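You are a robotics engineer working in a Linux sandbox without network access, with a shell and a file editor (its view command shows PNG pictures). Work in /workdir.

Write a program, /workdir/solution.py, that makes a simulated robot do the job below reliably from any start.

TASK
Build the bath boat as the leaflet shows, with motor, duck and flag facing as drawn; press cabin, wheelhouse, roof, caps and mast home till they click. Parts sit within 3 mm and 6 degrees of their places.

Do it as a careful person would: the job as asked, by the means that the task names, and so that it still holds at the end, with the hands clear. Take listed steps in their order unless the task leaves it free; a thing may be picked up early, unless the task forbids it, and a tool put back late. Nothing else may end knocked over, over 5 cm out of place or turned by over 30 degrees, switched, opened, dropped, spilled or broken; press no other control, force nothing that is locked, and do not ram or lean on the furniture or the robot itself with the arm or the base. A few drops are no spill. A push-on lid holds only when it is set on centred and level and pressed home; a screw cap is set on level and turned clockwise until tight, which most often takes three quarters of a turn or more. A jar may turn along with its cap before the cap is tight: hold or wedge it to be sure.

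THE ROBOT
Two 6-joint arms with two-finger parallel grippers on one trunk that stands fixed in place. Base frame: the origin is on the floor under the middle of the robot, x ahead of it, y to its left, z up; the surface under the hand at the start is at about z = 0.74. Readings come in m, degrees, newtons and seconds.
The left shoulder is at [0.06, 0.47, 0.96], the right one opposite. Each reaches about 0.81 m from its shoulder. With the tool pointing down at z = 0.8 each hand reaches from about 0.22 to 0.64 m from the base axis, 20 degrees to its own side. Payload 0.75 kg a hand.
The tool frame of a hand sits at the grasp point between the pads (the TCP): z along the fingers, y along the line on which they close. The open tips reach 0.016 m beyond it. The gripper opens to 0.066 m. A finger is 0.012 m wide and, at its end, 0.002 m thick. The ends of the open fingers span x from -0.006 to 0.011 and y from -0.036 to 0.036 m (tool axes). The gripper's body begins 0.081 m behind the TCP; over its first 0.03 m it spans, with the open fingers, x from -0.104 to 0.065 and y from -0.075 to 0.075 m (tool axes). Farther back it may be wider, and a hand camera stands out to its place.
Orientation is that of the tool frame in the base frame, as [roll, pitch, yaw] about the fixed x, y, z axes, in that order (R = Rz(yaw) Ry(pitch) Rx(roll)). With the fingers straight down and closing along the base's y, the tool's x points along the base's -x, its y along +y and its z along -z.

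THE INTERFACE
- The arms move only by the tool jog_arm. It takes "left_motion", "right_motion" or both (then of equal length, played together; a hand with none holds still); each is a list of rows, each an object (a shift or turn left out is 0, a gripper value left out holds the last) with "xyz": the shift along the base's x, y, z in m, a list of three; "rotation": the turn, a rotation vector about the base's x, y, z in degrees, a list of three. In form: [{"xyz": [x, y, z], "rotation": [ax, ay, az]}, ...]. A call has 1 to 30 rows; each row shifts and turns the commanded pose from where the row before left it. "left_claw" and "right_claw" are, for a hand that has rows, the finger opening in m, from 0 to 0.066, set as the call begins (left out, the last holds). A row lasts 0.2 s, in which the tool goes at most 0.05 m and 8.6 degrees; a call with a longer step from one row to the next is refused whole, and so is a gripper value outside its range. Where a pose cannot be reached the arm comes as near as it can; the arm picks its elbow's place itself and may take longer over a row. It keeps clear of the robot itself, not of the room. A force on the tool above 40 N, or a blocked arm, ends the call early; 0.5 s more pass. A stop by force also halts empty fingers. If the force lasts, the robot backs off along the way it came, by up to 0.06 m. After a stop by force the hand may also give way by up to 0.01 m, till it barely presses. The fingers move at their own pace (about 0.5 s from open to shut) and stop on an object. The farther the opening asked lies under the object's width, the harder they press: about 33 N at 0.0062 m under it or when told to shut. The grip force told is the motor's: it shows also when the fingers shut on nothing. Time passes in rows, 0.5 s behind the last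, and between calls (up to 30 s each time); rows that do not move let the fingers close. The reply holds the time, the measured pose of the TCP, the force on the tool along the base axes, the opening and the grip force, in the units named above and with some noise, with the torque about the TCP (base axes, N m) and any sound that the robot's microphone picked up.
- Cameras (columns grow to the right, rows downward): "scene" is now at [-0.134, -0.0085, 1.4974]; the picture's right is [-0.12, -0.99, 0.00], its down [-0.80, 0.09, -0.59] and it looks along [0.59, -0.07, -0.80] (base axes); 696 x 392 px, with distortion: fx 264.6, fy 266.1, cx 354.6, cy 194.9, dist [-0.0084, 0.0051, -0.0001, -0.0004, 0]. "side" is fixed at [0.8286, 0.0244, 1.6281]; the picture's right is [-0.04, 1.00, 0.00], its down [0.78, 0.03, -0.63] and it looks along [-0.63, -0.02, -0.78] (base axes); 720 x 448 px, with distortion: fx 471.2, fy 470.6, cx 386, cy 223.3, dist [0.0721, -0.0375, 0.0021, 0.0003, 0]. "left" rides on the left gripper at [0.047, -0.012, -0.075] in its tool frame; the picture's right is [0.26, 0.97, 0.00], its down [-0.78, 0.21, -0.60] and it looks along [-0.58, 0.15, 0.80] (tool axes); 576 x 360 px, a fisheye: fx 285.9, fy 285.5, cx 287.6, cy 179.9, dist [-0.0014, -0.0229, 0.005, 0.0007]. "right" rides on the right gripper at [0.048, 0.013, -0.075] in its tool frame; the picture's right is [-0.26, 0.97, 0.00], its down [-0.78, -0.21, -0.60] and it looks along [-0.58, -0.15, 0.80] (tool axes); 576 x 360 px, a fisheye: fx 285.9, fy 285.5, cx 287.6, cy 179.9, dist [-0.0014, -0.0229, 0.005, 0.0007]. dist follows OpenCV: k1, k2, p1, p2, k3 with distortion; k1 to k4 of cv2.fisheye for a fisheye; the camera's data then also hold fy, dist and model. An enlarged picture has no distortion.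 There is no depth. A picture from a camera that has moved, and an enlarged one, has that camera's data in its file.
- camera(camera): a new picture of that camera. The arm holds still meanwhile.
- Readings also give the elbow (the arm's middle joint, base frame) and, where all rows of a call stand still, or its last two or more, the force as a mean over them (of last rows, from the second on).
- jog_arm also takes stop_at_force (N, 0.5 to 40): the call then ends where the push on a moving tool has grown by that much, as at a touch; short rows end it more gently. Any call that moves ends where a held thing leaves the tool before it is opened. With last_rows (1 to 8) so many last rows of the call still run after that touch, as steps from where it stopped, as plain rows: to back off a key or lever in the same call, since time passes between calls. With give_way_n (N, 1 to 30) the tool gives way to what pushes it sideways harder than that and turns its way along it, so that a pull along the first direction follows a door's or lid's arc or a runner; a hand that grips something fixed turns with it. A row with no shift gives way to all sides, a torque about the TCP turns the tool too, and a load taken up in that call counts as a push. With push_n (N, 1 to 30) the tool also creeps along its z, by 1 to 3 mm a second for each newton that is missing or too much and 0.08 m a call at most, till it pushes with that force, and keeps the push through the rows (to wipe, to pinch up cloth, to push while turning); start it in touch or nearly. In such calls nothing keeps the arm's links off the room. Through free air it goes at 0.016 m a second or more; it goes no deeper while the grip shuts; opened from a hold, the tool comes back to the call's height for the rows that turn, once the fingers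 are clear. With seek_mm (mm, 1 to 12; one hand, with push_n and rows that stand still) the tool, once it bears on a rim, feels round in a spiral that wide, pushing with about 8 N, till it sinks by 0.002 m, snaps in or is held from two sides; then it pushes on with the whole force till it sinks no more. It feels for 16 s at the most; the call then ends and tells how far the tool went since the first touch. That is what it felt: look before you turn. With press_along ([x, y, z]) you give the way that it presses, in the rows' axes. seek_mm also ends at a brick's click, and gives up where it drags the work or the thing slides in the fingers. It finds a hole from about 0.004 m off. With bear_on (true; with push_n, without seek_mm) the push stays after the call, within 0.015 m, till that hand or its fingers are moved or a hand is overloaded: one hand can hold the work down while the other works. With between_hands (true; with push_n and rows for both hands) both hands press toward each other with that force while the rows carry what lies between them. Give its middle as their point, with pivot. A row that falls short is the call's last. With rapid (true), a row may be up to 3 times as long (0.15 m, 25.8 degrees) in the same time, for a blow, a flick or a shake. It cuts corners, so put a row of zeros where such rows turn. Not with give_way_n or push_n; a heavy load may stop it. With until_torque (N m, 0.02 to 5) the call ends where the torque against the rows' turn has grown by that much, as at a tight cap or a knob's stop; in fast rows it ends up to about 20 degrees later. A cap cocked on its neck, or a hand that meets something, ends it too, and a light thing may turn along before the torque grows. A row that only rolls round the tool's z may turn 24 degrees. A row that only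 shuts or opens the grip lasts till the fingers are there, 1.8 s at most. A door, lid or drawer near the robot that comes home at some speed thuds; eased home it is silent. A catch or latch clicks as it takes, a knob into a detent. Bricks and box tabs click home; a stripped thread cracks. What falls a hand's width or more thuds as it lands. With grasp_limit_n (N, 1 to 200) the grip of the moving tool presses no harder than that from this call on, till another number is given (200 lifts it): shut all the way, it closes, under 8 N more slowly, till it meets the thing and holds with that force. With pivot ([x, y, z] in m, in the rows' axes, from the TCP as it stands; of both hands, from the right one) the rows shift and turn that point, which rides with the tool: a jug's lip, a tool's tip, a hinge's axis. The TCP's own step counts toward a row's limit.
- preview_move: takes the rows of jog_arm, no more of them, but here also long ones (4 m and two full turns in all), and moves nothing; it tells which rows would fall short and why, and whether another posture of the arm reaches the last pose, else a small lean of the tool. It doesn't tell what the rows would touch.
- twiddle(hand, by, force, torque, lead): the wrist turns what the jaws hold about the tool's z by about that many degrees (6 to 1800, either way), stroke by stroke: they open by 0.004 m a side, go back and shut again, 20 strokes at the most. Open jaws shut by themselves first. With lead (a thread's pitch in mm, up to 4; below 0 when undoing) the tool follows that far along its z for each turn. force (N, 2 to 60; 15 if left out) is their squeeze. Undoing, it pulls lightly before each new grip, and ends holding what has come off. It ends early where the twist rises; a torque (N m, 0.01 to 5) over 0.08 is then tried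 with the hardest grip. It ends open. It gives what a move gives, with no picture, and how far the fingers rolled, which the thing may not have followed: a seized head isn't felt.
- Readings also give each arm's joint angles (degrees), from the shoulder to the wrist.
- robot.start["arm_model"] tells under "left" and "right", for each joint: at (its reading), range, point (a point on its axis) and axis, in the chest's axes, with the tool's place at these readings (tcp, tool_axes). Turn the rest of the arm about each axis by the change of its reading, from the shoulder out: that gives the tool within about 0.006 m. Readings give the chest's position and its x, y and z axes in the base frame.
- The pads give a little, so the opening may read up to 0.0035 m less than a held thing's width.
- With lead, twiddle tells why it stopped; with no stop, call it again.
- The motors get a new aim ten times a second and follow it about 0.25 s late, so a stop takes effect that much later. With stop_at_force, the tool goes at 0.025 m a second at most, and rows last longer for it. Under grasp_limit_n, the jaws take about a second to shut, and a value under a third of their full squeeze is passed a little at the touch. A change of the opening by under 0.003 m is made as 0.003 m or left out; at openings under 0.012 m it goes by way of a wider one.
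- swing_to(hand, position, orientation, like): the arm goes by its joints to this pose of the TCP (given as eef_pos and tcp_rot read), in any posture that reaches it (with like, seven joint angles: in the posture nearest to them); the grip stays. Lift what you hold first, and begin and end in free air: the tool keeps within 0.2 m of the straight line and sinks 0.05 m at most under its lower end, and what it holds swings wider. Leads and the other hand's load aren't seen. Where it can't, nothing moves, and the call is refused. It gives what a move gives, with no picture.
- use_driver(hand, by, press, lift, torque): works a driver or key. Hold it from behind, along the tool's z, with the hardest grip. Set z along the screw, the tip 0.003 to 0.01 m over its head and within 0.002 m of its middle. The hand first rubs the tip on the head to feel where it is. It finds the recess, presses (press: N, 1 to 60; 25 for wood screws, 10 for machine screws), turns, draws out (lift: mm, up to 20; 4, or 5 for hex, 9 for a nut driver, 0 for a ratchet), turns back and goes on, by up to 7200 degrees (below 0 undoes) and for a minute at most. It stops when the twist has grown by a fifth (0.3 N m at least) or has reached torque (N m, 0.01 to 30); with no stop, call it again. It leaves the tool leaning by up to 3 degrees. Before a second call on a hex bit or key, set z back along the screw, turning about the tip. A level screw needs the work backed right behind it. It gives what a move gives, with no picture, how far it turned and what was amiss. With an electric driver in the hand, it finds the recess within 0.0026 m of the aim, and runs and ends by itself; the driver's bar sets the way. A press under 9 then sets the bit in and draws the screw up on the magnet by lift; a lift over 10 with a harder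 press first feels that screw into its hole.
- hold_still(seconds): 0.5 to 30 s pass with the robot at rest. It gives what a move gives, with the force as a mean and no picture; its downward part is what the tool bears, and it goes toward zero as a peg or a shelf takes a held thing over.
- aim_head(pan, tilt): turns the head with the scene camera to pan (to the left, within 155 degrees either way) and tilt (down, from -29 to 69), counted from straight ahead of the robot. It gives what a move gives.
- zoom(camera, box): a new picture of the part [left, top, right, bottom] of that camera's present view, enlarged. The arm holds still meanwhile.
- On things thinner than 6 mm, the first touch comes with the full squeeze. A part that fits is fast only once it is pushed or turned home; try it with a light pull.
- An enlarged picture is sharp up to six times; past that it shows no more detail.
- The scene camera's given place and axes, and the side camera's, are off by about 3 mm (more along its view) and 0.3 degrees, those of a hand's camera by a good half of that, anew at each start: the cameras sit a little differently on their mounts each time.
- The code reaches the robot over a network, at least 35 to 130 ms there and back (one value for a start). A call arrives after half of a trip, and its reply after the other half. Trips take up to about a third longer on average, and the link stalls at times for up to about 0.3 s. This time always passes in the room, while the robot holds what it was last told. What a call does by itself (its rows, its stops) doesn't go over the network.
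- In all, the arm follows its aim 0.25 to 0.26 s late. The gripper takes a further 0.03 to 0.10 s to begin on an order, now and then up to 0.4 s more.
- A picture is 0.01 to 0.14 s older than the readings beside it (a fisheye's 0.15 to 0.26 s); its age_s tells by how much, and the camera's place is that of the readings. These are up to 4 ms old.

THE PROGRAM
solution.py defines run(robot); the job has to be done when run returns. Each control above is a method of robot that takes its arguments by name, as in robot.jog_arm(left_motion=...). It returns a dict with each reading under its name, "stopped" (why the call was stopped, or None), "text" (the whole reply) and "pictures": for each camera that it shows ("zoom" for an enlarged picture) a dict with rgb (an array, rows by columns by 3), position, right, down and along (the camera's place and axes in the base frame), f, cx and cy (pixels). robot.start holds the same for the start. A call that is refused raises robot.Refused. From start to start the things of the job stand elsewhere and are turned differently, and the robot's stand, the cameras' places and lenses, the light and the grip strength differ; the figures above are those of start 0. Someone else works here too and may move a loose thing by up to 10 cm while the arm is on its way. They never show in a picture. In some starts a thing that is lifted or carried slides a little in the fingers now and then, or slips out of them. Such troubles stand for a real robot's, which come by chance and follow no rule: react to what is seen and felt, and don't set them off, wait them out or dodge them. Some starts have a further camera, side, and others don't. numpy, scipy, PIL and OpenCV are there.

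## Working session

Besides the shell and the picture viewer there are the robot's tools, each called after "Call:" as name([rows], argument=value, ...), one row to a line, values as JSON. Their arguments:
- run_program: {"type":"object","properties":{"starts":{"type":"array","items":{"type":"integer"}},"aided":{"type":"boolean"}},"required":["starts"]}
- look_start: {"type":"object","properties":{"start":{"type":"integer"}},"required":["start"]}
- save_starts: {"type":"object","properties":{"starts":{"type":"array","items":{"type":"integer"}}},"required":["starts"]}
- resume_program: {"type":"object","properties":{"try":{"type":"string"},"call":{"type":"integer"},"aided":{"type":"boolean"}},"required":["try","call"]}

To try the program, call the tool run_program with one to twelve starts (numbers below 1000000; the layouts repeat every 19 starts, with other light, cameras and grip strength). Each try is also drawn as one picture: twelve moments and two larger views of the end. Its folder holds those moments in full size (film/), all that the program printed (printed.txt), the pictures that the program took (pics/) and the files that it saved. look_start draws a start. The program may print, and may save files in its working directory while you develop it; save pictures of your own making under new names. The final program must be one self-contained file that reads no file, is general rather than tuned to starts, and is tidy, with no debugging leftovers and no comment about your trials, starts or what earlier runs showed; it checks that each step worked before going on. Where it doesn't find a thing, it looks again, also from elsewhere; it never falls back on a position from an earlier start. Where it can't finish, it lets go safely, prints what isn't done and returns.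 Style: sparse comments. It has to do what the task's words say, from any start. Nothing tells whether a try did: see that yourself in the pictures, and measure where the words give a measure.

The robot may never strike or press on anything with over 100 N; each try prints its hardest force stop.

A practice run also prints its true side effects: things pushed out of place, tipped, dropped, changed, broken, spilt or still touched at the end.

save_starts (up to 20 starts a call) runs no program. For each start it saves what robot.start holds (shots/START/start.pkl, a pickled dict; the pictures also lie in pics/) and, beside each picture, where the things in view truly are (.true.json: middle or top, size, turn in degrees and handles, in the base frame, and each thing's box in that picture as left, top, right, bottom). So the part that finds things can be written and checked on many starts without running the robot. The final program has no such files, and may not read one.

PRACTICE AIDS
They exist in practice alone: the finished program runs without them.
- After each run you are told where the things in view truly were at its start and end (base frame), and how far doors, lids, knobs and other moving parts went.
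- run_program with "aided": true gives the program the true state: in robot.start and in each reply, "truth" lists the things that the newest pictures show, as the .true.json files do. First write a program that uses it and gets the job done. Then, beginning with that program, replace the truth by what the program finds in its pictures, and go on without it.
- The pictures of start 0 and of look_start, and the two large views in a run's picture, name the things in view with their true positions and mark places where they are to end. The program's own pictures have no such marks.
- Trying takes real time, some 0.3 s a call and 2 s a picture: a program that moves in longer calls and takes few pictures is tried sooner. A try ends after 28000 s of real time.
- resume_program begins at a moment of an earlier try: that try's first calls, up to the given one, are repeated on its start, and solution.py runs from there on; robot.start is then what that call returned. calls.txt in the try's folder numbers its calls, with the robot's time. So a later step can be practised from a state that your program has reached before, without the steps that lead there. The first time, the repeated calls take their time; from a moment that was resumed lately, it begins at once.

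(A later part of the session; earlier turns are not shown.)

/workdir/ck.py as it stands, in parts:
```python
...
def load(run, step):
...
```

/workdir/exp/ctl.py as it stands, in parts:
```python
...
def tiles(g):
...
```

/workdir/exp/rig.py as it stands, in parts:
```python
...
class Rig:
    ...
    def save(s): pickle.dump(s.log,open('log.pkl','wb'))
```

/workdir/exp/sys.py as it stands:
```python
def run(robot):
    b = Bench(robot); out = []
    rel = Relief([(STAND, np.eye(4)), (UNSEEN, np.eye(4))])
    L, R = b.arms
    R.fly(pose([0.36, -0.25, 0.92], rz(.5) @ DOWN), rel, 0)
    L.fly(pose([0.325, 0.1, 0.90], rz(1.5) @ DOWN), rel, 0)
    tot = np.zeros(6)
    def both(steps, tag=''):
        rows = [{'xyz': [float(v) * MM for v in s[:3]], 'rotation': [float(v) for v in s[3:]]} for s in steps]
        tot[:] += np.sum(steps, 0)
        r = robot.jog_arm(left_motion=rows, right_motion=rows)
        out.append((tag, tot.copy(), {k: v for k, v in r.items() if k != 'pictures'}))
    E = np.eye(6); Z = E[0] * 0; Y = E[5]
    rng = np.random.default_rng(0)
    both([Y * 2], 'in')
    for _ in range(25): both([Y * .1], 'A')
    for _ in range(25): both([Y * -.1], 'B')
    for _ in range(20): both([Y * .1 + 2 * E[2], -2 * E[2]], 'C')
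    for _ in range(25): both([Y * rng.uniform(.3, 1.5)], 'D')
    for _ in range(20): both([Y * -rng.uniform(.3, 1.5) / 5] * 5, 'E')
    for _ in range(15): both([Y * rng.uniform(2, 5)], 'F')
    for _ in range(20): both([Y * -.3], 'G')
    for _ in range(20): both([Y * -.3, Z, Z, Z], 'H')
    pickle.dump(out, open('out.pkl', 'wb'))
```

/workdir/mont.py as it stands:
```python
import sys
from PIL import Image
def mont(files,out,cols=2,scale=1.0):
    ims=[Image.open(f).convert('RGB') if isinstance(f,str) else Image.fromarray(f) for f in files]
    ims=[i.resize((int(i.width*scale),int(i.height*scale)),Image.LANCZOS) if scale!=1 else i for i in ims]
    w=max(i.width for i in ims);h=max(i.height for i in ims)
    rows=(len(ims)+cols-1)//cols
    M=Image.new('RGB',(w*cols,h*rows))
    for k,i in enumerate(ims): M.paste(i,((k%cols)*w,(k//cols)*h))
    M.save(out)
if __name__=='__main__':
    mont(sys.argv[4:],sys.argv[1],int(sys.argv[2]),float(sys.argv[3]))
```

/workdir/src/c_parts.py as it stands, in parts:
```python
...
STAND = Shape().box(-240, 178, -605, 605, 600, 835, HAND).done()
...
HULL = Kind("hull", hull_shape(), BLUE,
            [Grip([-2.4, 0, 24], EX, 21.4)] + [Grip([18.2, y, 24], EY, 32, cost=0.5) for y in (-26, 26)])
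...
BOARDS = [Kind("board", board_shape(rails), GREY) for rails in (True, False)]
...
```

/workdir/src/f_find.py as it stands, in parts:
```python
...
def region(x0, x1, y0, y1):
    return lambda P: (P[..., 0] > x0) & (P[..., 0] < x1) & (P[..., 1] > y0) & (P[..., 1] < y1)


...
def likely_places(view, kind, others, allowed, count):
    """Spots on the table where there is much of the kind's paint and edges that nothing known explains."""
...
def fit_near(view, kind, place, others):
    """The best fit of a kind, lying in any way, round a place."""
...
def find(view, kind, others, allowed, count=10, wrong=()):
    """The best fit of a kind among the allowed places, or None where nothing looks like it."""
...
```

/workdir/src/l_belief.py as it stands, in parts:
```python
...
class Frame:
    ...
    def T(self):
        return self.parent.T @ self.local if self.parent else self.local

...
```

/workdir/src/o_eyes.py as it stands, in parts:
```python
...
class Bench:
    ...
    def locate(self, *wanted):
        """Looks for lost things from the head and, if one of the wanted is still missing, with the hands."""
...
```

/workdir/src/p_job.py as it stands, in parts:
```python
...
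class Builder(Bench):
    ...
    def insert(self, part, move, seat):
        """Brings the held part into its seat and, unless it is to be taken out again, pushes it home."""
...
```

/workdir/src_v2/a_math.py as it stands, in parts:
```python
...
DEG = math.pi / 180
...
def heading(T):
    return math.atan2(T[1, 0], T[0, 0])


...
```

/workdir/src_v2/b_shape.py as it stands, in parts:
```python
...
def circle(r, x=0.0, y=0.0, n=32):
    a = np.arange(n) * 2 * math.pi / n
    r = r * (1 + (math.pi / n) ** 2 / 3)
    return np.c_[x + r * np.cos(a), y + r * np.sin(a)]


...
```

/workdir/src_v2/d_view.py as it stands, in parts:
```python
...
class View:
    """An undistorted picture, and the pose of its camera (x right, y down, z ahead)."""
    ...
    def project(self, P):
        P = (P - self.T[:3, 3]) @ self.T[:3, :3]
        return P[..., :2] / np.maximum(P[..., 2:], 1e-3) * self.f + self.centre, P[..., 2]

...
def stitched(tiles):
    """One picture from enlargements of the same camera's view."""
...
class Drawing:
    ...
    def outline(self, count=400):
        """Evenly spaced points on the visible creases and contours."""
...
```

Call:
run_program(starts=[31,32,33,34,35,36,37,38,39,40,41,42], aided=true)

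```text
start 31: the program ran to its end; ended at 1291 s after 772 calls; force stops 0; side effects: none; picture: runs/020_start31/film.png
truly, at the start (base frame, m): toy boat hull middle [0.466, 0.024, 0.763], turned 101.0 degrees; ballast weight middle [0.321, 0.279, 0.763], turned -6.0 degrees; clockwork motor middle [0.462, 0.199, 0.76], turned 90.0 degrees; paddle wheel middle [0.443, 0.409, 0.775], turned -91.0 degrees; upper deck middle [0.272, 0.386, 0.759], turned -91.0 degrees; duck captain middle [0.282, 0.286, 0.761], turned -121.0 degrees; boat funnel middle [0.5, -0.295, 0.766], turned -31.0 degrees; boat funnel middle [0.413, -0.358, 0.766], turned -86.0 degrees; toy life ring middle [0.284, -0.301, 0.753], turned -92.0 degrees; boat cabin middle [0.362, 0.384, 0.787], turned -91.0 degrees; wheelhouse middle [0.305, 0.203, 0.762], turned -102.0 degrees; wheelhouse roof middle [0.362, -0.283, 0.755], turned -70.0 degrees; funnel cap middle [0.282, -0.217, 0.754], turned -72.0 degrees; funnel cap middle [0.346, -0.404, 0.754], turned 175.0 degrees; flag mast middle [0.471, -0.165, 0.751], turned -146.0 degrees; boat parts board middle [0.366, 0.339, 0.747], turned -91.0 degrees
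truly, at the end (base frame, m): toy boat hull middle [0.297, 0.01, 0.763], turned -75.0 degrees; ballast weight middle [0.302, -0.008, 0.769], turned -88.0 degrees; clockwork motor middle [0.29, 0.038, 0.77], turned -76.0 degrees; paddle wheel middle [0.269, 0.117, 0.774], turned -75.0 degrees; upper deck middle [0.296, 0.018, 0.807], turned -74.0 degrees; duck captain middle [0.305, -0.017, 0.824], turned -76.0 degrees; boat funnel middle [0.285, 0.055, 0.822], turned 51.0 degrees; boat funnel middle [0.293, 0.027, 0.822], turned -49.0 degrees; toy life ring middle [0.319, -0.077, 0.775], turned -14.0 degrees; boat cabin middle [0.295, 0.017, 0.81], turned -76.0 degrees; wheelhouse middle [0.305, -0.015, 0.825], turned -165.0 degrees; wheelhouse roof middle [0.305, -0.015, 0.848], turned -75.0 degrees; funnel cap middle [0.285, 0.056, 0.847], turned -178.0 degrees; funnel cap middle [0.293, 0.027, 0.847], turned 112.0 degrees; flag mast middle [0.317, -0.068, 0.816], turned -74.0 degrees; boat parts board middle [0.366, 0.339, 0.747], turned -91.0 degrees
done 14 calls 772 looks 120 real 1423s cpu 67s

start 32: the program ran to its end; ended at 1472 s after 859 calls; force stops 0; side effects: none; picture: runs/020_start32/film.png
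truly, at the start (base frame, m): toy boat hull middle [0.34, -0.08, 0.763], turned -104.0 degrees; ballast weight middle [0.347, 0.135, 0.763], turned 150.0 degrees; clockwork motor middle [0.428, 0.073, 0.752], turned -48.0 degrees; paddle wheel middle [0.394, 0.3, 0.775], turned -91.0 degrees; upper deck middle [0.224, 0.277, 0.759], turned -91.0 degrees; duck captain middle [0.435, 0.151, 0.761], turned -36.0 degrees; boat funnel middle [0.444, -0.391, 0.766], turned -75.0 degrees; boat funnel middle [0.231, -0.484, 0.766], turned 9.0 degrees; toy life ring middle [0.373, -0.413, 0.753], turned 36.0 degrees; boat cabin middle [0.314, 0.275, 0.787], turned -91.0 degrees; wheelhouse middle [0.411, 0.206, 0.765], turned 41.0 degrees; wheelhouse roof middle [0.329, -0.279, 0.755], turned 129.0 degrees; funnel cap middle [0.32, -0.346, 0.754], turned -96.0 degrees; funnel cap middle [0.32, -0.47, 0.754], turned 104.0 degrees; flag mast middle [0.43, -0.321, 0.752], turned 110.0 degrees; boat trim board middle [0.321, -0.388, 0.752], turned -93.0 degrees
truly, at the end (base frame, m): toy boat hull middle [0.283, -0.027, 0.763], turned -89.0 degrees; ballast weight middle [0.283, -0.046, 0.769], turned 74.0 degrees; clockwork motor middle [0.282, 0.002, 0.77], turned -89.0 degrees; paddle wheel middle [0.281, 0.085, 0.774], turned -89.0 degrees; upper deck middle [0.283, -0.019, 0.807], turned -88.0 degrees; duck captain middle [0.285, -0.054, 0.824], turned -84.0 degrees; boat funnel middle [0.282, 0.02, 0.822], turned 98.0 degrees; boat funnel middle [0.282, -0.01, 0.822], turned 99.0 degrees; toy life ring middle [0.284, -0.117, 0.775], turned 107.0 degrees; boat cabin middle [0.283, -0.02, 0.81], turned -89.0 degrees; wheelhouse middle [0.284, -0.053, 0.825], turned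 92.0 degrees; wheelhouse roof middle [0.284, -0.053, 0.848], turned -177.0 degrees; funnel cap middle [0.282, 0.02, 0.847], turned 33.0 degrees; funnel cap middle [0.282, -0.01, 0.847], turned -141.0 degrees; flag mast middle [0.284, -0.108, 0.816], turned -88.0 degrees; boat trim board middle [0.321, -0.388, 0.752], turned -93.0 degrees
done 14 calls 859 looks 134 real 1710s cpu 73s

start 33: the program ran to its end; ended at 1565 s after 868 calls; force stops 0; side effects: none; picture: runs/020_start33/film.png
truly, at the start (base frame, m): toy boat hull middle [0.407, -0.09, 0.763], turned 78.0 degrees; ballast weight middle [0.436, 0.375, 0.751], turned 2.0 degrees; clockwork motor middle [0.467, 0.266, 0.763], turned -89.0 degrees; paddle wheel middle [0.391, 0.115, 0.775], turned -2.0 degrees; upper deck middle [0.228, 0.257, 0.759], turned -89.0 degrees; duck captain middle [0.281, 0.157, 0.761], turned 89.0 degrees; boat funnel middle [0.352, -0.263, 0.766], turned 60.0 degrees; boat funnel middle [0.449, -0.497, 0.766], turned 45.0 degrees; toy life ring middle [0.328, -0.512, 0.752], turned 28.0 degrees; boat cabin middle [0.318, 0.259, 0.787], turned -89.0 degrees; wheelhouse middle [0.325, 0.093, 0.765], turned -57.0 degrees; wheelhouse roof middle [0.264, -0.322, 0.755], turned -67.0 degrees; funnel cap middle [0.377, -0.308, 0.754], turned -172.0 degrees; funnel cap middle [0.405, -0.261, 0.754], turned 6.0 degrees; flag mast middle [0.457, -0.354, 0.751], turned 164.0 degrees; boat parts board middle [0.324, 0.214, 0.747], turned -89.0 degrees
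truly, at the end (base frame, m): toy boat hull middle [0.324, -0.008, 0.763], turned -12.0 degrees; ballast weight middle [0.342, -0.012, 0.769], turned -179.0 degrees; clockwork motor middle [0.295, -0.001, 0.77], turned -12.0 degrees; paddle wheel middle [0.215, 0.015, 0.774], turned -12.0 degrees; upper deck middle [0.316, -0.007, 0.807], turned -14.0 degrees; duck captain middle [0.35, -0.016, 0.824], turned -18.0 degrees; boat funnel middle [0.277, 0.002, 0.822], turned -8.0 degrees; boat funnel middle [0.306, -0.004, 0.822], turned 126.0 degrees; toy life ring middle [0.413, -0.026, 0.775], turned -56.0 degrees; boat cabin middle [0.316, -0.006, 0.81], turned -12.0 degrees; wheelhouse middle [0.349, -0.015, 0.825], turned 166.0 degrees; wheelhouse roof middle [0.349, -0.015, 0.848], turned 167.0 degrees; funnel cap middle [0.306, -0.004, 0.847], turned -6.0 degrees; funnel cap middle [0.277, 0.002, 0.847], turned -18.0 degrees; flag mast middle [0.402, -0.025, 0.816], turned -12.0 degrees; boat trim board middle [0.33, -0.385, 0.752], turned -90.0 degrees
done 14 calls 868 looks 132 real 1731s cpu 85s

start 34: the program ran to its end; ended at 1718 s after 977 calls; force stops 0; side effects: none; picture: runs/020_start34/film.png
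truly, at the start (base frame, m): toy boat hull middle [0.339, 0.019, 0.763], turned 158.0 degrees; ballast weight middle [0.377, 0.249, 0.763], turned -20.0 degrees; clockwork motor middle [0.482, 0.231, 0.752], turned -137.0 degrees; paddle wheel middle [0.402, 0.439, 0.775], turned -93.0 degrees; upper deck middle [0.231, 0.423, 0.759], turned -93.0 degrees; duck captain middle [0.477, 0.335, 0.749], turned -57.0 degrees; boat funnel middle [0.491, -0.22, 0.751], turned 105.0 degrees; boat funnel middle [0.352, -0.13, 0.766], turned 127.0 degrees; toy life ring middle [0.39, -0.204, 0.753], turned 127.0 degrees; boat cabin middle [0.321, 0.418, 0.787], turned -93.0 degrees; wheelhouse middle [0.269, 0.259, 0.765], turned -156.0 degrees; wheelhouse roof middle [0.265, -0.327, 0.755], turned 93.0 degrees; funnel cap middle [0.341, -0.359, 0.751], turned 66.0 degrees; funnel cap middle [0.308, -0.176, 0.754], turned -70.0 degrees; flag mast middle [0.237, -0.158, 0.754], turned -2.0 degrees; green plug middle [0.524, 0.407, 0.754], turned -90.0 degrees
truly, at the end (base frame, m): toy boat hull middle [0.326, 0.006, 0.763], turned -25.0 degrees; ballast weight middle [0.343, -0.002, 0.769], turned -30.0 degrees; clockwork motor middle [0.299, 0.019, 0.77], turned -26.0 degrees; paddle wheel middle [0.226, 0.055, 0.774], turned 155.0 degrees; upper deck middle [0.32, 0.009, 0.807], turned -25.0 degrees; duck captain middle [0.352, -0.005, 0.824], turned -27.0 degrees; boat funnel middle [0.31, 0.013, 0.822], turned 165.0 degrees; boat funnel middle [0.284, 0.026, 0.822], turned 160.0 degrees; toy life ring middle [0.408, -0.033, 0.775], turned 140.0 degrees; boat cabin middle [0.319, 0.009, 0.81], turned -25.0 degrees; wheelhouse middle [0.351, -0.005, 0.825], turned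 -114.0 degrees; wheelhouse roof middle [0.351, -0.005, 0.848], turned -25.0 degrees; funnel cap middle [0.31, 0.013, 0.847], turned 142.0 degrees; funnel cap middle [0.283, 0.026, 0.847], turned 33.0 degrees; flag mast middle [0.399, -0.029, 0.816], turned -26.0 degrees; boat parts board middle [0.323, 0.372, 0.747], turned -93.0 degrees
done 14 calls 977 looks 155 real 1831s cpu 110s

start 35: the program ran to its end; ended at 3179 s after 1585 calls; force stops 0; side effects: none; picture: runs/020_start35/film.png
truly, at the start (base frame, m): toy boat hull middle [0.426, -0.117, 0.763], turned 74.0 degrees; ballast weight middle [0.385, 0.046, 0.763], turned 77.0 degrees; clockwork motor middle [0.283, 0.045, 0.764], turned -92.0 degrees; paddle wheel middle [0.417, 0.238, 0.775], turned 105.0 degrees; upper deck middle [0.296, 0.241, 0.759], turned 179.0 degrees; duck captain middle [0.296, 0.307, 0.753], turned -105.0 degrees; boat funnel middle [0.346, -0.486, 0.766], turned -122.0 degrees; boat funnel middle [0.228, -0.425, 0.766], turned -108.0 degrees; toy life ring middle [0.406, -0.46, 0.753], turned -42.0 degrees; boat cabin middle [0.31, 0.132, 0.776], turned -81.0 degrees; wheelhouse middle [0.414, 0.163, 0.765], turned 69.0 degrees; wheelhouse roof middle [0.283, -0.392, 0.755], turned -26.0 degrees; funnel cap middle [0.46, -0.513, 0.752], turned -81.0 degrees; funnel cap middle [0.316, -0.532, 0.754], turned 128.0 degrees; flag mast middle [0.392, -0.385, 0.754], turned -83.0 degrees; boat parts board middle [0.307, 0.163, 0.747], turned -91.0 degrees
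truly, at the end (base frame, m): toy boat hull middle [0.312, -0.042, 0.763], turned 1.0 degrees; ballast weight middle [0.331, -0.041, 0.769], turned -140.0 degrees; clockwork motor middle [0.283, -0.042, 0.77], turned 1.0 degrees; paddle wheel middle [0.201, -0.043, 0.774], turned -179.0 degrees; upper deck middle [0.305, -0.041, 0.807], turned 3.0 degrees; duck captain middle [0.34, -0.039, 0.824], turned -6.0 degrees; boat funnel middle [0.294, -0.042, 0.822], turned 55.0 degrees; boat funnel middle [0.264, -0.043, 0.822], turned -138.0 degrees; toy life ring middle [0.406, -0.46, 0.753], turned -42.0 degrees; boat cabin middle [0.304, -0.042, 0.81], turned 1.0 degrees; wheelhouse middle [0.339, -0.04, 0.825], turned -87.0 degrees; wheelhouse roof middle [0.339, -0.04, 0.848], turned -177.0 degrees; funnel cap middle [0.377, -0.288, 0.746], turned -150.0 degrees; funnel cap middle [0.264, -0.042, 0.847], turned -95.0 degrees; flag mast middle [0.392, -0.384, 0.754], turned -83.0 degrees; boat trim board middle [0.315, -0.446, 0.752], turned -86.0 degrees
FAILED the cap is not in place (the cap does not find its seat)
The boat is not finished: the cap is not in place (the cap does not find its seat). Not fitted: cap, life ring, mast.
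done 11 calls 1585 looks 202 real 5343s cpu 155s

start 36: the program ran to its end; ended at 13 s after 14 calls; force stops 0; side effects: none; picture: runs/020_start36/film.png
truly, at the start (base frame, m): toy boat hull middle [0.457, 0.022, 0.763], turned 1.0 degrees; ballast weight middle [0.586, 0.272, 0.751], turned 90.0 degrees; clockwork motor middle [0.444, 0.255, 0.764], turned 144.0 degrees; paddle wheel middle [0.505, 0.395, 0.775], turned -90.0 degrees; upper deck middle [0.335, 0.37, 0.759], turned -90.0 degrees; duck captain middle [0.488, 0.444, 0.761], turned 163.0 degrees; boat funnel middle [0.54, -0.128, 0.751], turned -2.0 degrees; boat funnel middle [0.516, -0.448, 0.751], turned 174.0 degrees; toy life ring middle [0.392, -0.401, 0.753], turned 47.0 degrees; boat cabin middle [0.425, 0.369, 0.787], turned -90.0 degrees; wheelhouse middle [0.372, 0.251, 0.765], turned 65.0 degrees; wheelhouse roof middle [0.376, -0.182, 0.755], turned 58.0 degrees; funnel cap middle [0.375, -0.337, 0.754], turned -164.0 degrees; funnel cap middle [0.525, -0.209, 0.754], turned 128.0 degrees; flag mast middle [0.356, -0.276, 0.754], turned 27.0 degrees; boat trim board middle [0.43, -0.285, 0.752], turned -90.0 degrees
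truly, at the end (base frame, m): toy boat hull middle [0.457, 0.022, 0.763], turned 1.0 degrees; ballast weight middle [0.586, 0.272, 0.751], turned 90.0 degrees; clockwork motor middle [0.444, 0.255, 0.764], turned 144.0 degrees; paddle wheel middle [0.505, 0.395, 0.775], turned -90.0 degrees; upper deck middle [0.335, 0.37, 0.759], turned -90.0 degrees; duck captain middle [0.488, 0.444, 0.761], turned 163.0 degrees; boat funnel middle [0.54, -0.128, 0.751], turned -2.0 degrees; boat funnel middle [0.516, -0.448, 0.751], turned 174.0 degrees; toy life ring middle [0.392, -0.401, 0.753], turned 47.0 degrees; boat cabin middle [0.425, 0.369, 0.787], turned -90.0 degrees; wheelhouse middle [0.372, 0.251, 0.765], turned 65.0 degrees; wheelhouse roof middle [0.376, -0.182, 0.755], turned 58.0 degrees; funnel cap middle [0.375, -0.337, 0.754], turned -164.0 degrees; funnel cap middle [0.525, -0.209, 0.754], turned 128.0 degrees; flag mast middle [0.356, -0.276, 0.754], turned 27.0 degrees; boat parts board middle [0.43, 0.324, 0.747], turned -90.0 degrees
The boat is not finished: the parts boards are not in sight. Not fitted: deck, paddle wheel, cabin, roof, motor, cap, cap, life ring, duck, mast, wheelhouse, funnel, funnel, ballast.
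done 0 calls 14 looks 0 real 19s cpu 2s

start 37: the program ran to its end; ended at 1715 s after 986 calls; force stops 0; side effects: none; picture: runs/020_start37/film.png
truly, at the start (base frame, m): toy boat hull middle [0.426, -0.05, 0.763], turned -124.0 degrees; ballast weight middle [0.37, 0.183, 0.763], turned 87.0 degrees; clockwork motor middle [0.424, 0.293, 0.764], turned 22.0 degrees; paddle wheel middle [0.367, 0.39, 0.775], turned 13.0 degrees; upper deck middle [0.228, 0.367, 0.759], turned -97.0 degrees; duck captain middle [0.474, 0.336, 0.75], turned -85.0 degrees; boat funnel middle [0.316, -0.248, 0.766], turned -91.0 degrees; boat funnel middle [0.421, -0.45, 0.766], turned 8.0 degrees; toy life ring middle [0.269, -0.373, 0.753], turned 100.0 degrees; boat cabin middle [0.292, 0.227, 0.776], turned 21.0 degrees; wheelhouse middle [0.467, 0.138, 0.757], turned 122.0 degrees; wheelhouse roof middle [0.312, -0.464, 0.753], turned -168.0 degrees; funnel cap middle [0.351, -0.29, 0.754], turned 51.0 degrees; funnel cap middle [0.351, -0.36, 0.754], turned -56.0 degrees; flag mast middle [0.239, -0.224, 0.754], turned 25.0 degrees; boat parts board middle [0.317, 0.311, 0.747], turned -97.0 degrees
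truly, at the end (base frame, m): toy boat hull middle [0.276, -0.023, 0.763], turned -91.0 degrees; ballast weight middle [0.276, -0.042, 0.769], turned -160.0 degrees; clockwork motor middle [0.277, 0.006, 0.77], turned -91.0 degrees; paddle wheel middle [0.278, 0.088, 0.774], turned -91.0 degrees; upper deck middle [0.277, -0.016, 0.807], turned -91.0 degrees; duck captain middle [0.276, -0.051, 0.824], turned -89.0 degrees; boat funnel middle [0.277, 0.024, 0.822], turned -7.0 degrees; boat funnel middle [0.277, -0.006, 0.822], turned 59.0 degrees; toy life ring middle [0.275, -0.114, 0.775], turned 150.0 degrees; boat cabin middle [0.276, -0.016, 0.81], turned -91.0 degrees; wheelhouse middle [0.276, -0.05, 0.825], turned 89.0 degrees; wheelhouse roof middle [0.276, -0.05, 0.848], turned -1.0 degrees; funnel cap middle [0.277, 0.024, 0.847], turned 166.0 degrees; funnel cap middle [0.277, -0.006, 0.847], turned -12.0 degrees; flag mast middle [0.274, -0.104, 0.816], turned -91.0 degrees; boat trim board middle [0.319, -0.33, 0.752], turned -90.0 degrees
done 14 calls 986 looks 152 real 1855s cpu 102s

start 38: the program ran to its end; ended at 1747 s after 1075 calls; force stops 0; side effects: none; picture: runs/020_start38/film.png
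truly, at the start (base frame, m): toy boat hull middle [0.431, -0.016, 0.763], turned 97.0 degrees; ballast weight middle [0.375, 0.171, 0.763], turned -109.0 degrees; clockwork motor middle [0.302, 0.204, 0.764], turned -26.0 degrees; paddle wheel middle [0.444, 0.457, 0.772], turned 146.0 degrees; upper deck middle [0.228, 0.321, 0.759], turned -91.0 degrees; duck captain middle [0.43, 0.297, 0.761], turned 144.0 degrees; boat funnel middle [0.369, -0.294, 0.766], turned -28.0 degrees; boat funnel middle [0.406, -0.494, 0.751], turned 168.0 degrees; toy life ring middle [0.248, -0.459, 0.753], turned 162.0 degrees; boat cabin middle [0.311, 0.308, 0.776], turned -81.0 degrees; wheelhouse middle [0.428, 0.199, 0.765], turned -44.0 degrees; wheelhouse roof middle [0.273, -0.228, 0.755], turned 167.0 degrees; funnel cap middle [0.417, -0.201, 0.751], turned -83.0 degrees; funnel cap middle [0.464, -0.303, 0.754], turned 78.0 degrees; flag mast middle [0.361, -0.385, 0.754], turned 106.0 degrees; boat parts board middle [0.322, 0.274, 0.747], turned -91.0 degrees
truly, at the end (base frame, m): toy boat hull middle [0.286, -0.01, 0.763], turned -91.0 degrees; ballast weight middle [0.286, -0.029, 0.769], turned 116.0 degrees; clockwork motor middle [0.287, 0.019, 0.77], turned -90.0 degrees; paddle wheel middle [0.288, 0.102, 0.774], turned 89.0 degrees; upper deck middle [0.286, -0.003, 0.807], turned -91.0 degrees; duck captain middle [0.285, -0.038, 0.824], turned -90.0 degrees; boat funnel middle [0.287, 0.037, 0.822], turned -12.0 degrees; boat funnel middle [0.286, 0.008, 0.822], turned -145.0 degrees; toy life ring middle [0.248, -0.459, 0.753], turned 162.0 degrees; boat cabin middle [0.286, -0.003, 0.81], turned -90.0 degrees; wheelhouse middle [0.286, -0.037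, 0.825], turned 90.0 degrees; wheelhouse roof middle [0.286, -0.037, 0.848], turned -90.0 degrees; funnel cap middle [0.287, 0.037, 0.847], turned -12.0 degrees; funnel cap middle [0.287, 0.007, 0.847], turned -165.0 degrees; flag mast middle [0.286, -0.091, 0.816], turned -90.0 degrees; boat trim board middle [0.33, -0.335, 0.752], turned -90.0 degrees
FAILED the life ring is not in place (out of reach)
done 13 calls 1075 looks 140 real 1815s cpu 97s

start 39: the program ran to its end; ended at 1640 s after 907 calls; force stops 0; side effects: none; picture: runs/020_start39/film.png
truly, at the start (base frame, m): toy boat hull middle [0.501, -0.048, 0.763], turned 120.0 degrees; ballast weight middle [0.445, 0.139, 0.751], turned 173.0 degrees; clockwork motor middle [0.562, 0.182, 0.752], turned 64.0 degrees; paddle wheel middle [0.53, 0.287, 0.775], turned 56.0 degrees; upper deck middle [0.329, 0.348, 0.759], turned -97.0 degrees; duck captain middle [0.451, 0.22, 0.761], turned 68.0 degrees; boat funnel middle [0.423, -0.225, 0.766], turned -108.0 degrees; boat funnel middle [0.531, -0.359, 0.766], turned 65.0 degrees; toy life ring middle [0.357, -0.217, 0.75], turned -98.0 degrees; boat cabin middle [0.418, 0.338, 0.787], turned -97.0 degrees; wheelhouse middle [0.334, 0.179, 0.765], turned -86.0 degrees; wheelhouse roof middle [0.448, -0.451, 0.755], turned -137.0 degrees; funnel cap middle [0.508, -0.304, 0.754], turned 3.0 degrees; funnel cap middle [0.565, -0.416, 0.752], turned 109.0 degrees; flag mast middle [0.46, -0.339, 0.754], turned 117.0 degrees; boat parts board middle [0.418, 0.293, 0.747], turned -97.0 degrees
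truly, at the end (base frame, m): toy boat hull middle [0.324, -0.018, 0.763], turned -86.0 degrees; ballast weight middle [0.326, -0.035, 0.769], turned -97.0 degrees; clockwork motor middle [0.322, 0.012, 0.77], turned -87.0 degrees; paddle wheel middle [0.319, 0.094, 0.774], turned -86.0 degrees; upper deck middle [0.323, -0.01, 0.807], turned -88.0 degrees; duck captain middle [0.324, -0.045, 0.824], turned -104.0 degrees; boat funnel middle [0.322, 0.03, 0.822], turned -84.0 degrees; boat funnel middle [0.323, 0.0, 0.822], turned -11.0 degrees; toy life ring middle [0.33, -0.107, 0.775], turned -115.0 degrees; boat cabin middle [0.324, -0.01, 0.81], turned -86.0 degrees; wheelhouse middle [0.324, -0.044, 0.825], turned 92.0 degrees; wheelhouse roof middle [0.324, -0.044, 0.848], turned -87.0 degrees; funnel cap middle [0.321, 0.03, 0.847], turned -117.0 degrees; funnel cap middle [0.323, 0.0, 0.847], turned -141.0 degrees; flag mast middle [0.329, -0.098, 0.816], turned -85.0 degrees; boat trim board middle [0.416, -0.346, 0.752], turned -86.0 degrees
done 14 calls 907 looks 142 real 1778s cpu 113s

start 40: the program ran to its end; ended at 1466 s after 853 calls; force stops 0; side effects: none; picture: runs/020_start40/film.png
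truly, at the start (base frame, m): toy boat hull middle [0.435, -0.126, 0.763], turned 162.0 degrees; ballast weight middle [0.464, 0.109, 0.763], turned -50.0 degrees; clockwork motor middle [0.5, 0.354, 0.761], turned 138.0 degrees; paddle wheel middle [0.362, 0.223, 0.775], turned -175.0 degrees; upper deck middle [0.265, 0.265, 0.759], turned -87.0 degrees; duck captain middle [0.414, 0.236, 0.761], turned 103.0 degrees; boat funnel middle [0.47, -0.484, 0.766], turned 63.0 degrees; boat funnel middle [0.441, -0.347, 0.766], turned 78.0 degrees; toy life ring middle [0.313, -0.368, 0.753], turned -164.0 degrees; boat cabin middle [0.341, 0.354, 0.776], turned -93.0 degrees; wheelhouse middle [0.343, 0.134, 0.765], turned 25.0 degrees; wheelhouse roof middle [0.321, -0.305, 0.755], turned -72.0 degrees; funnel cap middle [0.341, -0.451, 0.754], turned -139.0 degrees; funnel cap middle [0.406, -0.401, 0.754], turned 112.0 degrees; flag mast middle [0.413, -0.484, 0.751], turned -24.0 degrees; boat trim board middle [0.364, -0.381, 0.752], turned -93.0 degrees
truly, at the end (base frame, m): toy boat hull middle [0.319, -0.034, 0.763], turned -136.0 degrees; ballast weight middle [0.306, -0.047, 0.769], turned 89.0 degrees; clockwork motor middle [0.34, -0.013, 0.77], turned -136.0 degrees; paddle wheel middle [0.397, 0.046, 0.774], turned 44.0 degrees; upper deck middle [0.324, -0.029, 0.807], turned -136.0 degrees; duck captain middle [0.299, -0.053, 0.823], turned -135.0 degrees; boat funnel middle [0.331, -0.022, 0.822], turned 136.0 degrees; boat funnel middle [0.353, -0.001, 0.822], turned -128.0 degrees; toy life ring middle [0.254, -0.098, 0.775], turned -120.0 degrees; boat cabin middle [0.324, -0.029, 0.809], turned -136.0 degrees; wheelhouse middle [0.3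, -0.053, 0.825], turned -46.0 degrees; wheelhouse roof middle [0.3, -0.053, 0.848], turned 44.0 degrees; funnel cap middle [0.331, -0.022, 0.847], turned -132.0 degrees; funnel cap middle [0.353, -0.001, 0.847], turned -152.0 degrees; flag mast middle [0.261, -0.091, 0.816], turned -135.0 degrees; boat trim board middle [0.363, -0.381, 0.752], turned -93.0 degrees
done 14 calls 853 looks 128 real 1627s cpu 65s

start 41: the program ran to its end; ended at 1601 s after 960 calls; force stops 0; side effects: none; picture: runs/020_start41/film.png
truly, at the start (base frame, m): toy boat hull middle [0.471, 0.051, 0.763], turned -104.0 degrees; ballast weight middle [0.394, 0.329, 0.763], turned -93.0 degrees; clockwork motor middle [0.461, 0.479, 0.756], turned -90.0 degrees; paddle wheel middle [0.478, 0.307, 0.775], turned -129.0 degrees; upper deck middle [0.285, 0.37, 0.759], turned -90.0 degrees; duck captain middle [0.398, 0.267, 0.761], turned -80.0 degrees; boat funnel middle [0.397, -0.345, 0.766], turned -21.0 degrees; boat funnel middle [0.409, -0.151, 0.758], turned 3.0 degrees; toy life ring middle [0.365, -0.395, 0.753], turned -68.0 degrees; boat cabin middle [0.376, 0.443, 0.776], turned -89.0 degrees; wheelhouse middle [0.32, 0.195, 0.764], turned -90.0 degrees; wheelhouse roof middle [0.481, -0.214, 0.755], turned 126.0 degrees; funnel cap middle [0.321, -0.206, 0.754], turned -12.0 degrees; funnel cap middle [0.437, -0.417, 0.754], turned -89.0 degrees; flag mast middle [0.511, -0.33, 0.76], turned 103.0 degrees; boat parts board middle [0.38, 0.325, 0.747], turned -90.0 degrees
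truly, at the end (base frame, m): toy boat hull middle [0.273, -0.004, 0.763], turned -93.0 degrees; ballast weight middle [0.273, -0.022, 0.769], turned -162.0 degrees; clockwork motor middle [0.275, 0.026, 0.77], turned -93.0 degrees; paddle wheel middle [0.278, 0.108, 0.774], turned 87.0 degrees; upper deck middle [0.275, 0.004, 0.807], turned -91.0 degrees; duck captain middle [0.274, -0.031, 0.824], turned -90.0 degrees; boat funnel middle [0.274, 0.014, 0.822], turned 89.0 degrees; boat funnel middle [0.276, 0.044, 0.822], turned 44.0 degrees; toy life ring middle [0.268, -0.094, 0.775], turned 13.0 degrees; boat cabin middle [0.274, 0.004, 0.81], turned -93.0 degrees; wheelhouse middle [0.274, -0.03, 0.825], turned 89.0 degrees; wheelhouse roof middle [0.274, -0.03, 0.848], turned 88.0 degrees; funnel cap middle [0.276, 0.043, 0.847], turned -138.0 degrees; funnel cap middle [0.274, 0.014, 0.847], turned -70.0 degrees; flag mast middle [0.269, -0.085, 0.816], turned -93.0 degrees; boat parts board middle [0.38, 0.325, 0.747], turned -90.0 degrees
done 14 calls 960 looks 147 real 1720s cpu 111s

start 42: the program ran to its end; ended at 12 s after 21 calls; force stops 0; side effects: none; picture: runs/020_start42/film.png
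truly, at the start (base frame, m): toy boat hull middle [0.423, -0.094, 0.763], turned -150.0 degrees; ballast weight middle [0.427, 0.162, 0.763], turned -115.0 degrees; clockwork motor middle [0.498, 0.199, 0.764], turned 126.0 degrees; paddle wheel middle [0.338, 0.185, 0.775], turned 180.0 degrees; upper deck middle [0.268, 0.293, 0.759], turned -87.0 degrees; duck captain middle [0.473, 0.154, 0.761], turned 3.0 degrees; boat funnel middle [0.323, -0.233, 0.751], turned -179.0 degrees; boat funnel middle [0.384, -0.275, 0.766], turned -170.0 degrees; toy life ring middle [0.369, -0.426, 0.753], turned 175.0 degrees; boat cabin middle [0.358, 0.297, 0.787], turned -87.0 degrees; wheelhouse middle [0.454, 0.268, 0.765], turned -18.0 degrees; wheelhouse roof middle [0.312, -0.501, 0.755], turned 32.0 degrees; funnel cap middle [0.5, -0.299, 0.754], turned -89.0 degrees; funnel cap middle [0.375, -0.488, 0.754], turned -50.0 degrees; flag mast middle [0.433, -0.256, 0.748], turned 53.0 degrees; boat parts board middle [0.365, 0.252, 0.747], turned -87.0 degrees
truly, at the end (base frame, m): toy boat hull middle [0.423, -0.094, 0.763], turned -150.0 degrees; ballast weight middle [0.427, 0.162, 0.763], turned -115.0 degrees; clockwork motor middle [0.498, 0.199, 0.764], turned 126.0 degrees; paddle wheel middle [0.338, 0.185, 0.775], turned 180.0 degrees; upper deck middle [0.268, 0.293, 0.759], turned -87.0 degrees; duck captain middle [0.473, 0.154, 0.761], turned 3.0 degrees; boat funnel middle [0.323, -0.233, 0.751], turned -179.0 degrees; boat funnel middle [0.384, -0.275, 0.766], turned -170.0 degrees; toy life ring middle [0.369, -0.426, 0.753], turned 175.0 degrees; boat cabin middle [0.358, 0.297, 0.787], turned -87.0 degrees; wheelhouse middle [0.454, 0.268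, 0.765], turned -18.0 degrees; wheelhouse roof middle [0.312, -0.501, 0.755], turned 32.0 degrees; funnel cap middle [0.5, -0.299, 0.754], turned -89.0 degrees; funnel cap middle [0.375, -0.488, 0.754], turned -50.0 degrees; flag mast middle [0.433, -0.256, 0.748], turned 53.0 degrees; boat trim board middle [0.38, -0.385, 0.752], turned -90.0 degrees
The boat is not finished: the parts boards are not in sight. Not fitted: deck, paddle wheel, cabin, roof, motor, cap, cap, life ring, duck, mast, wheelhouse, funnel, funnel, ballast.
done 0 calls 21 looks 0 real 22s cpu 2s
```

View /workdir/runs/020_start31/film.png

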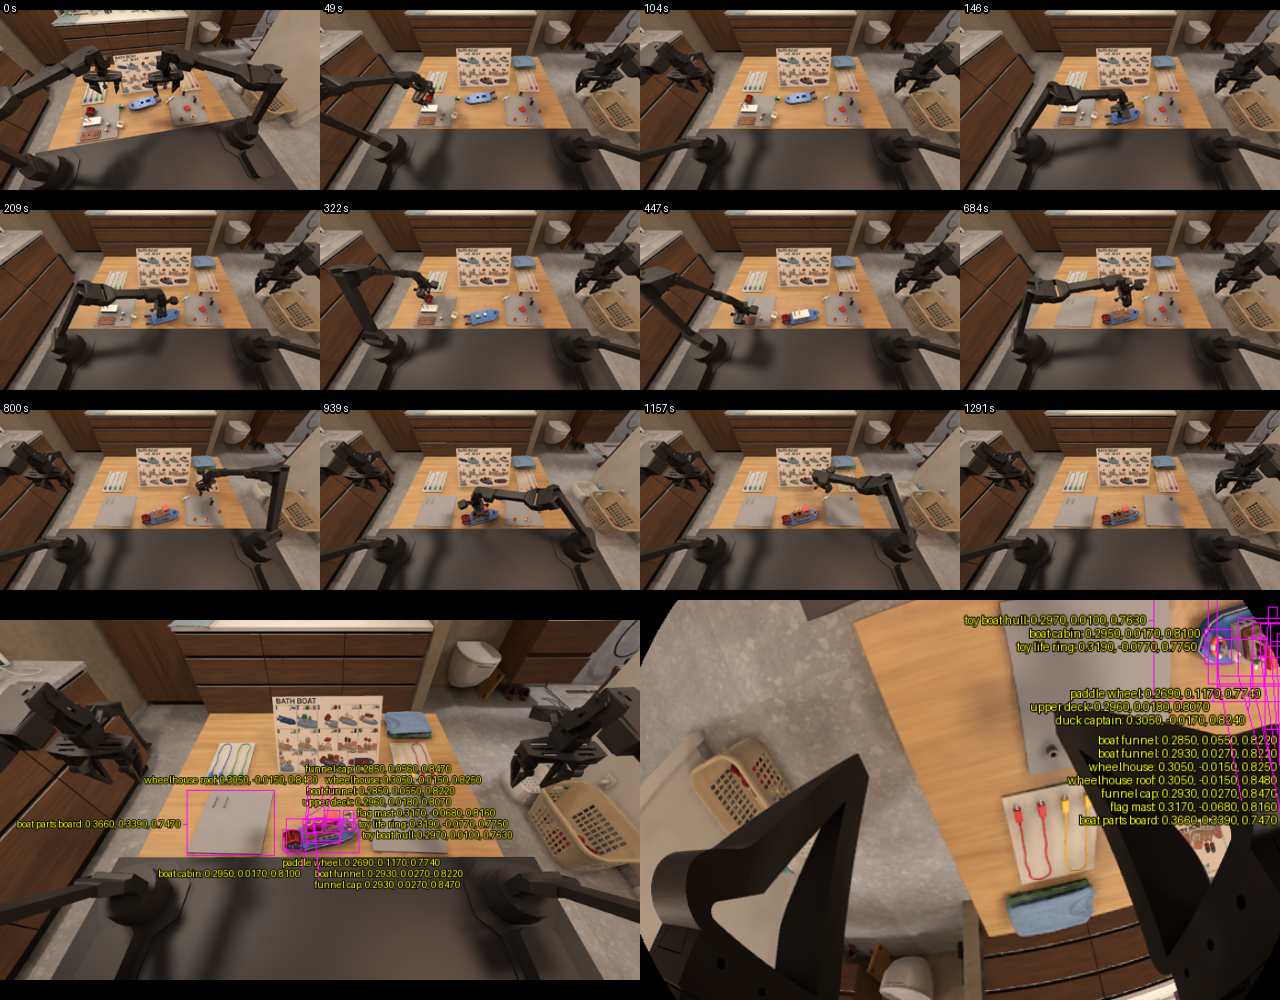

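```bash
cd /workdir; cat runs/020_start36/log.txt runs/020_start42/log.txt | cut -c1-200; for s in 31 32 33 34 35 37 38 39 40 41; do echo "== $s"; grep -E "TROUBLE|LOSE|NOPLAN|LETGO" runs/020_start$s/log.txt | cut -c1-90 | head -12; done; grep -c None mc.log; wc -l mc.log
```

```text
[1]   l go p[0.2602, 0.1276, 1.0764] off [-0.7, 0.3, -3.6] [0.1, 0.3, -0.0] F [-6, 10, -7] w65.9  q [-60, 8, 77, 0, 96, -59]
[2]   l go p[0.25, 0.4619, 1.089] off [0.0, 1.9, 9.0] [-0.6, -1.0, -0.0] F [8, -1, 4] w65.9  q [-2, -32, 114, -1, 97, -2]
[3]   r go p[0.3285, -0.1325, 1.0782] off [0.4, 0.3, -1.8] [-0.3, 0.3, 0.0] F [-8, -11, -7] w65.9  q [51, 16, 65, 0, 100, 51]
[4]   r go p[0.2484, -0.4593, 1.0854] off [-1.6, 0.7, 5.4] [0.7, -0.5, -0.1] F [7, 1, 6] w65.9  q [3, -32, 115, 1, 97, 3]
[14]   search hull True [0.459, 0.024, 0.763] tilt 0
[14] TROUBLE the parts boards are not in sight
[1]   l go p[0.3329, 0.1223, 1.0773] off [1.8, -2.2, -2.7] [0.2, 0.2, 0.1] F [-8, 11, -7] w66.1  q [-52, 18, 62, 0, 101, -52]
[2]   l go p[0.2482, 0.4595, 1.0866] off [-1.8, -0.5, 6.6] [-0.9, -0.6, -0.0] F [6, -1, 5] w66.1  q [-2, -32, 115, -1, 97, -2]
[3]   r go p[0.248, -0.4611, 1.0859] off [-2.0, -1.1, 3.7] [0.7, -0.4, -0.1] F [7, 1, 3] w66.1  q [2, -32, 115, 1, 97, 2]
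[4]   r go p[0.2514, -0.4595, 1.0784] off [1.4, 0.5, -1.6] [-0.2, 0.9, 0.0] F [0, -1, 4] w66.1  q [3, -31, 115, 0, 97, 3]
[21]   search hull True [0.432, -0.101, 0.763] tilt 0
[21] TROUBLE the parts boards are not in sight
== 31
== 32
== 33
== 34
== 35
[893] TROUBLE the cap does not find its seat
[1022] TROUBLE the cap does not find its seat
[1154] TROUBLE the cap does not find its seat
[1309] TROUBLE the cap does not find its seat
[1439] TROUBLE the cap does not find its seat
[1568] TROUBLE the cap does not find its seat
[1569] TROUBLE the cap is not in place (the cap does not find its seat)
[1569] LETGO
== 37
[203] TROUBLE the paddle wheel has slid in the fingers
[470] TROUBLE the duck has slid in the fingers
[471] NOPLAN duck
[471] LETGO
== 38
[769] TROUBLE out of reach
[790] TROUBLE out of reach
[811] TROUBLE out of reach
[832] TROUBLE out of reach
[853] TROUBLE out of reach
[874] TROUBLE out of reach
[895] TROUBLE out of reach
[916] TROUBLE out of reach
[937] TROUBLE out of reach
[958] TROUBLE out of reach
[961] TROUBLE the life ring is not in place (out of reach)
== 39
[747] TROUBLE the cap has slid in the fingers
== 40
[332] TROUBLE stopped in row 7 (left hand): the held thing left the tool; the commanded po
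[336] LOSE deck
== 41
[178] TROUBLE stopped in row 6 (left hand): the held thing left the tool; the commanded po
[182] LOSE ballast
9
153 mc.log
```

```bash
cd /workdir && export OMP_NUM_THREADS=1 OPENBLAS_NUM_THREADS=1 && cat > ov.py <<'E'
from dev import *
def pic(p):
    d=json.load(open(p+'.json')); d['rgb']=np.array(Image.open(p+'.png').convert('RGB')); return d
def overview(run,k=1):
    sc=sorted(glob.glob(f'/workdir/runs/{run}/pics/*_scene.png'))[k]
    n0=int(os.path.basename(sc)[:3]); tiles=[]
    for j in range(1,30):
        p=f'/workdir/runs/{run}/pics/{n0+j:03d}_zoom'
        if not os.path.exists(p+'.png'): break
        d=pic(p)
        if d['position'][2]<1.3: break
        tiles.append(d)
    return View(stitched(tiles))
E
cat > /tmp/b.py <<'E'
import sys; sys.path.insert(0,'/workdir')
from ov import *
ims=[]
for run in ('020_start36','020_start42'):
    view=overview(run); base=[(STAND,np.eye(4))]
    h=find(view,HULL,base,region(0.17,0.56,-0.62,0.62)); base.append((HULL.shape,h.T)); outs=[]
    for kind,side in zip(BOARDS,(1,-1)):
        reg=region(0.17,0.5,*sorted((0.1*side,0.55*side)))
        for p in likely_places(view,kind,base,reg,5):
            f=fit_near(view,kind,p,base); print(run,side,p,f.T[:3,3],round(heading(f.T)/DEG),round(f.edges,2),round(f.paint,2),f.length); outs.append(view.project(f.outline.locate(f.drawing.view)[0])[0])
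    im=view.rgb.copy()
    for k,o in enumerate(outs):
        for p in o: cv2.circle(im,(int(p[0]),int(p[1])),3,[(0,255,0),(255,0,0),(0,0,255),(255,255,0),(255,0,255)][k%5],-1)
    ims.append(cv2.resize(im,(1200,int(1200*im.shape[0]/im.shape[1])),interpolation=cv2.INTER_AREA))
Image.fromarray(np.vstack(ims)).save('/tmp/m.png')
E
python /tmp/b.py
```

```text
020_start36 1 [0.38 0.27 0.76] [0.43 0.32 0.73] 0 0.61 -0.15 300
020_start36 -1 [ 0.39 -0.27  0.76] [ 0.42 -0.28  0.74] 1 0.17 0.38 300
020_start42 1 [0.41 0.25 0.76] [0.36 0.24 0.74] 2 0.14 0.79 276
020_start42 1 [0.33 0.53 0.76] [0.4  0.63 0.76] -2 0.04 -0.09 200
020_start42 -1 [ 0.35 -0.37  0.76] [ 0.38 -0.39  0.73] -1 0.57 0.71 300
```

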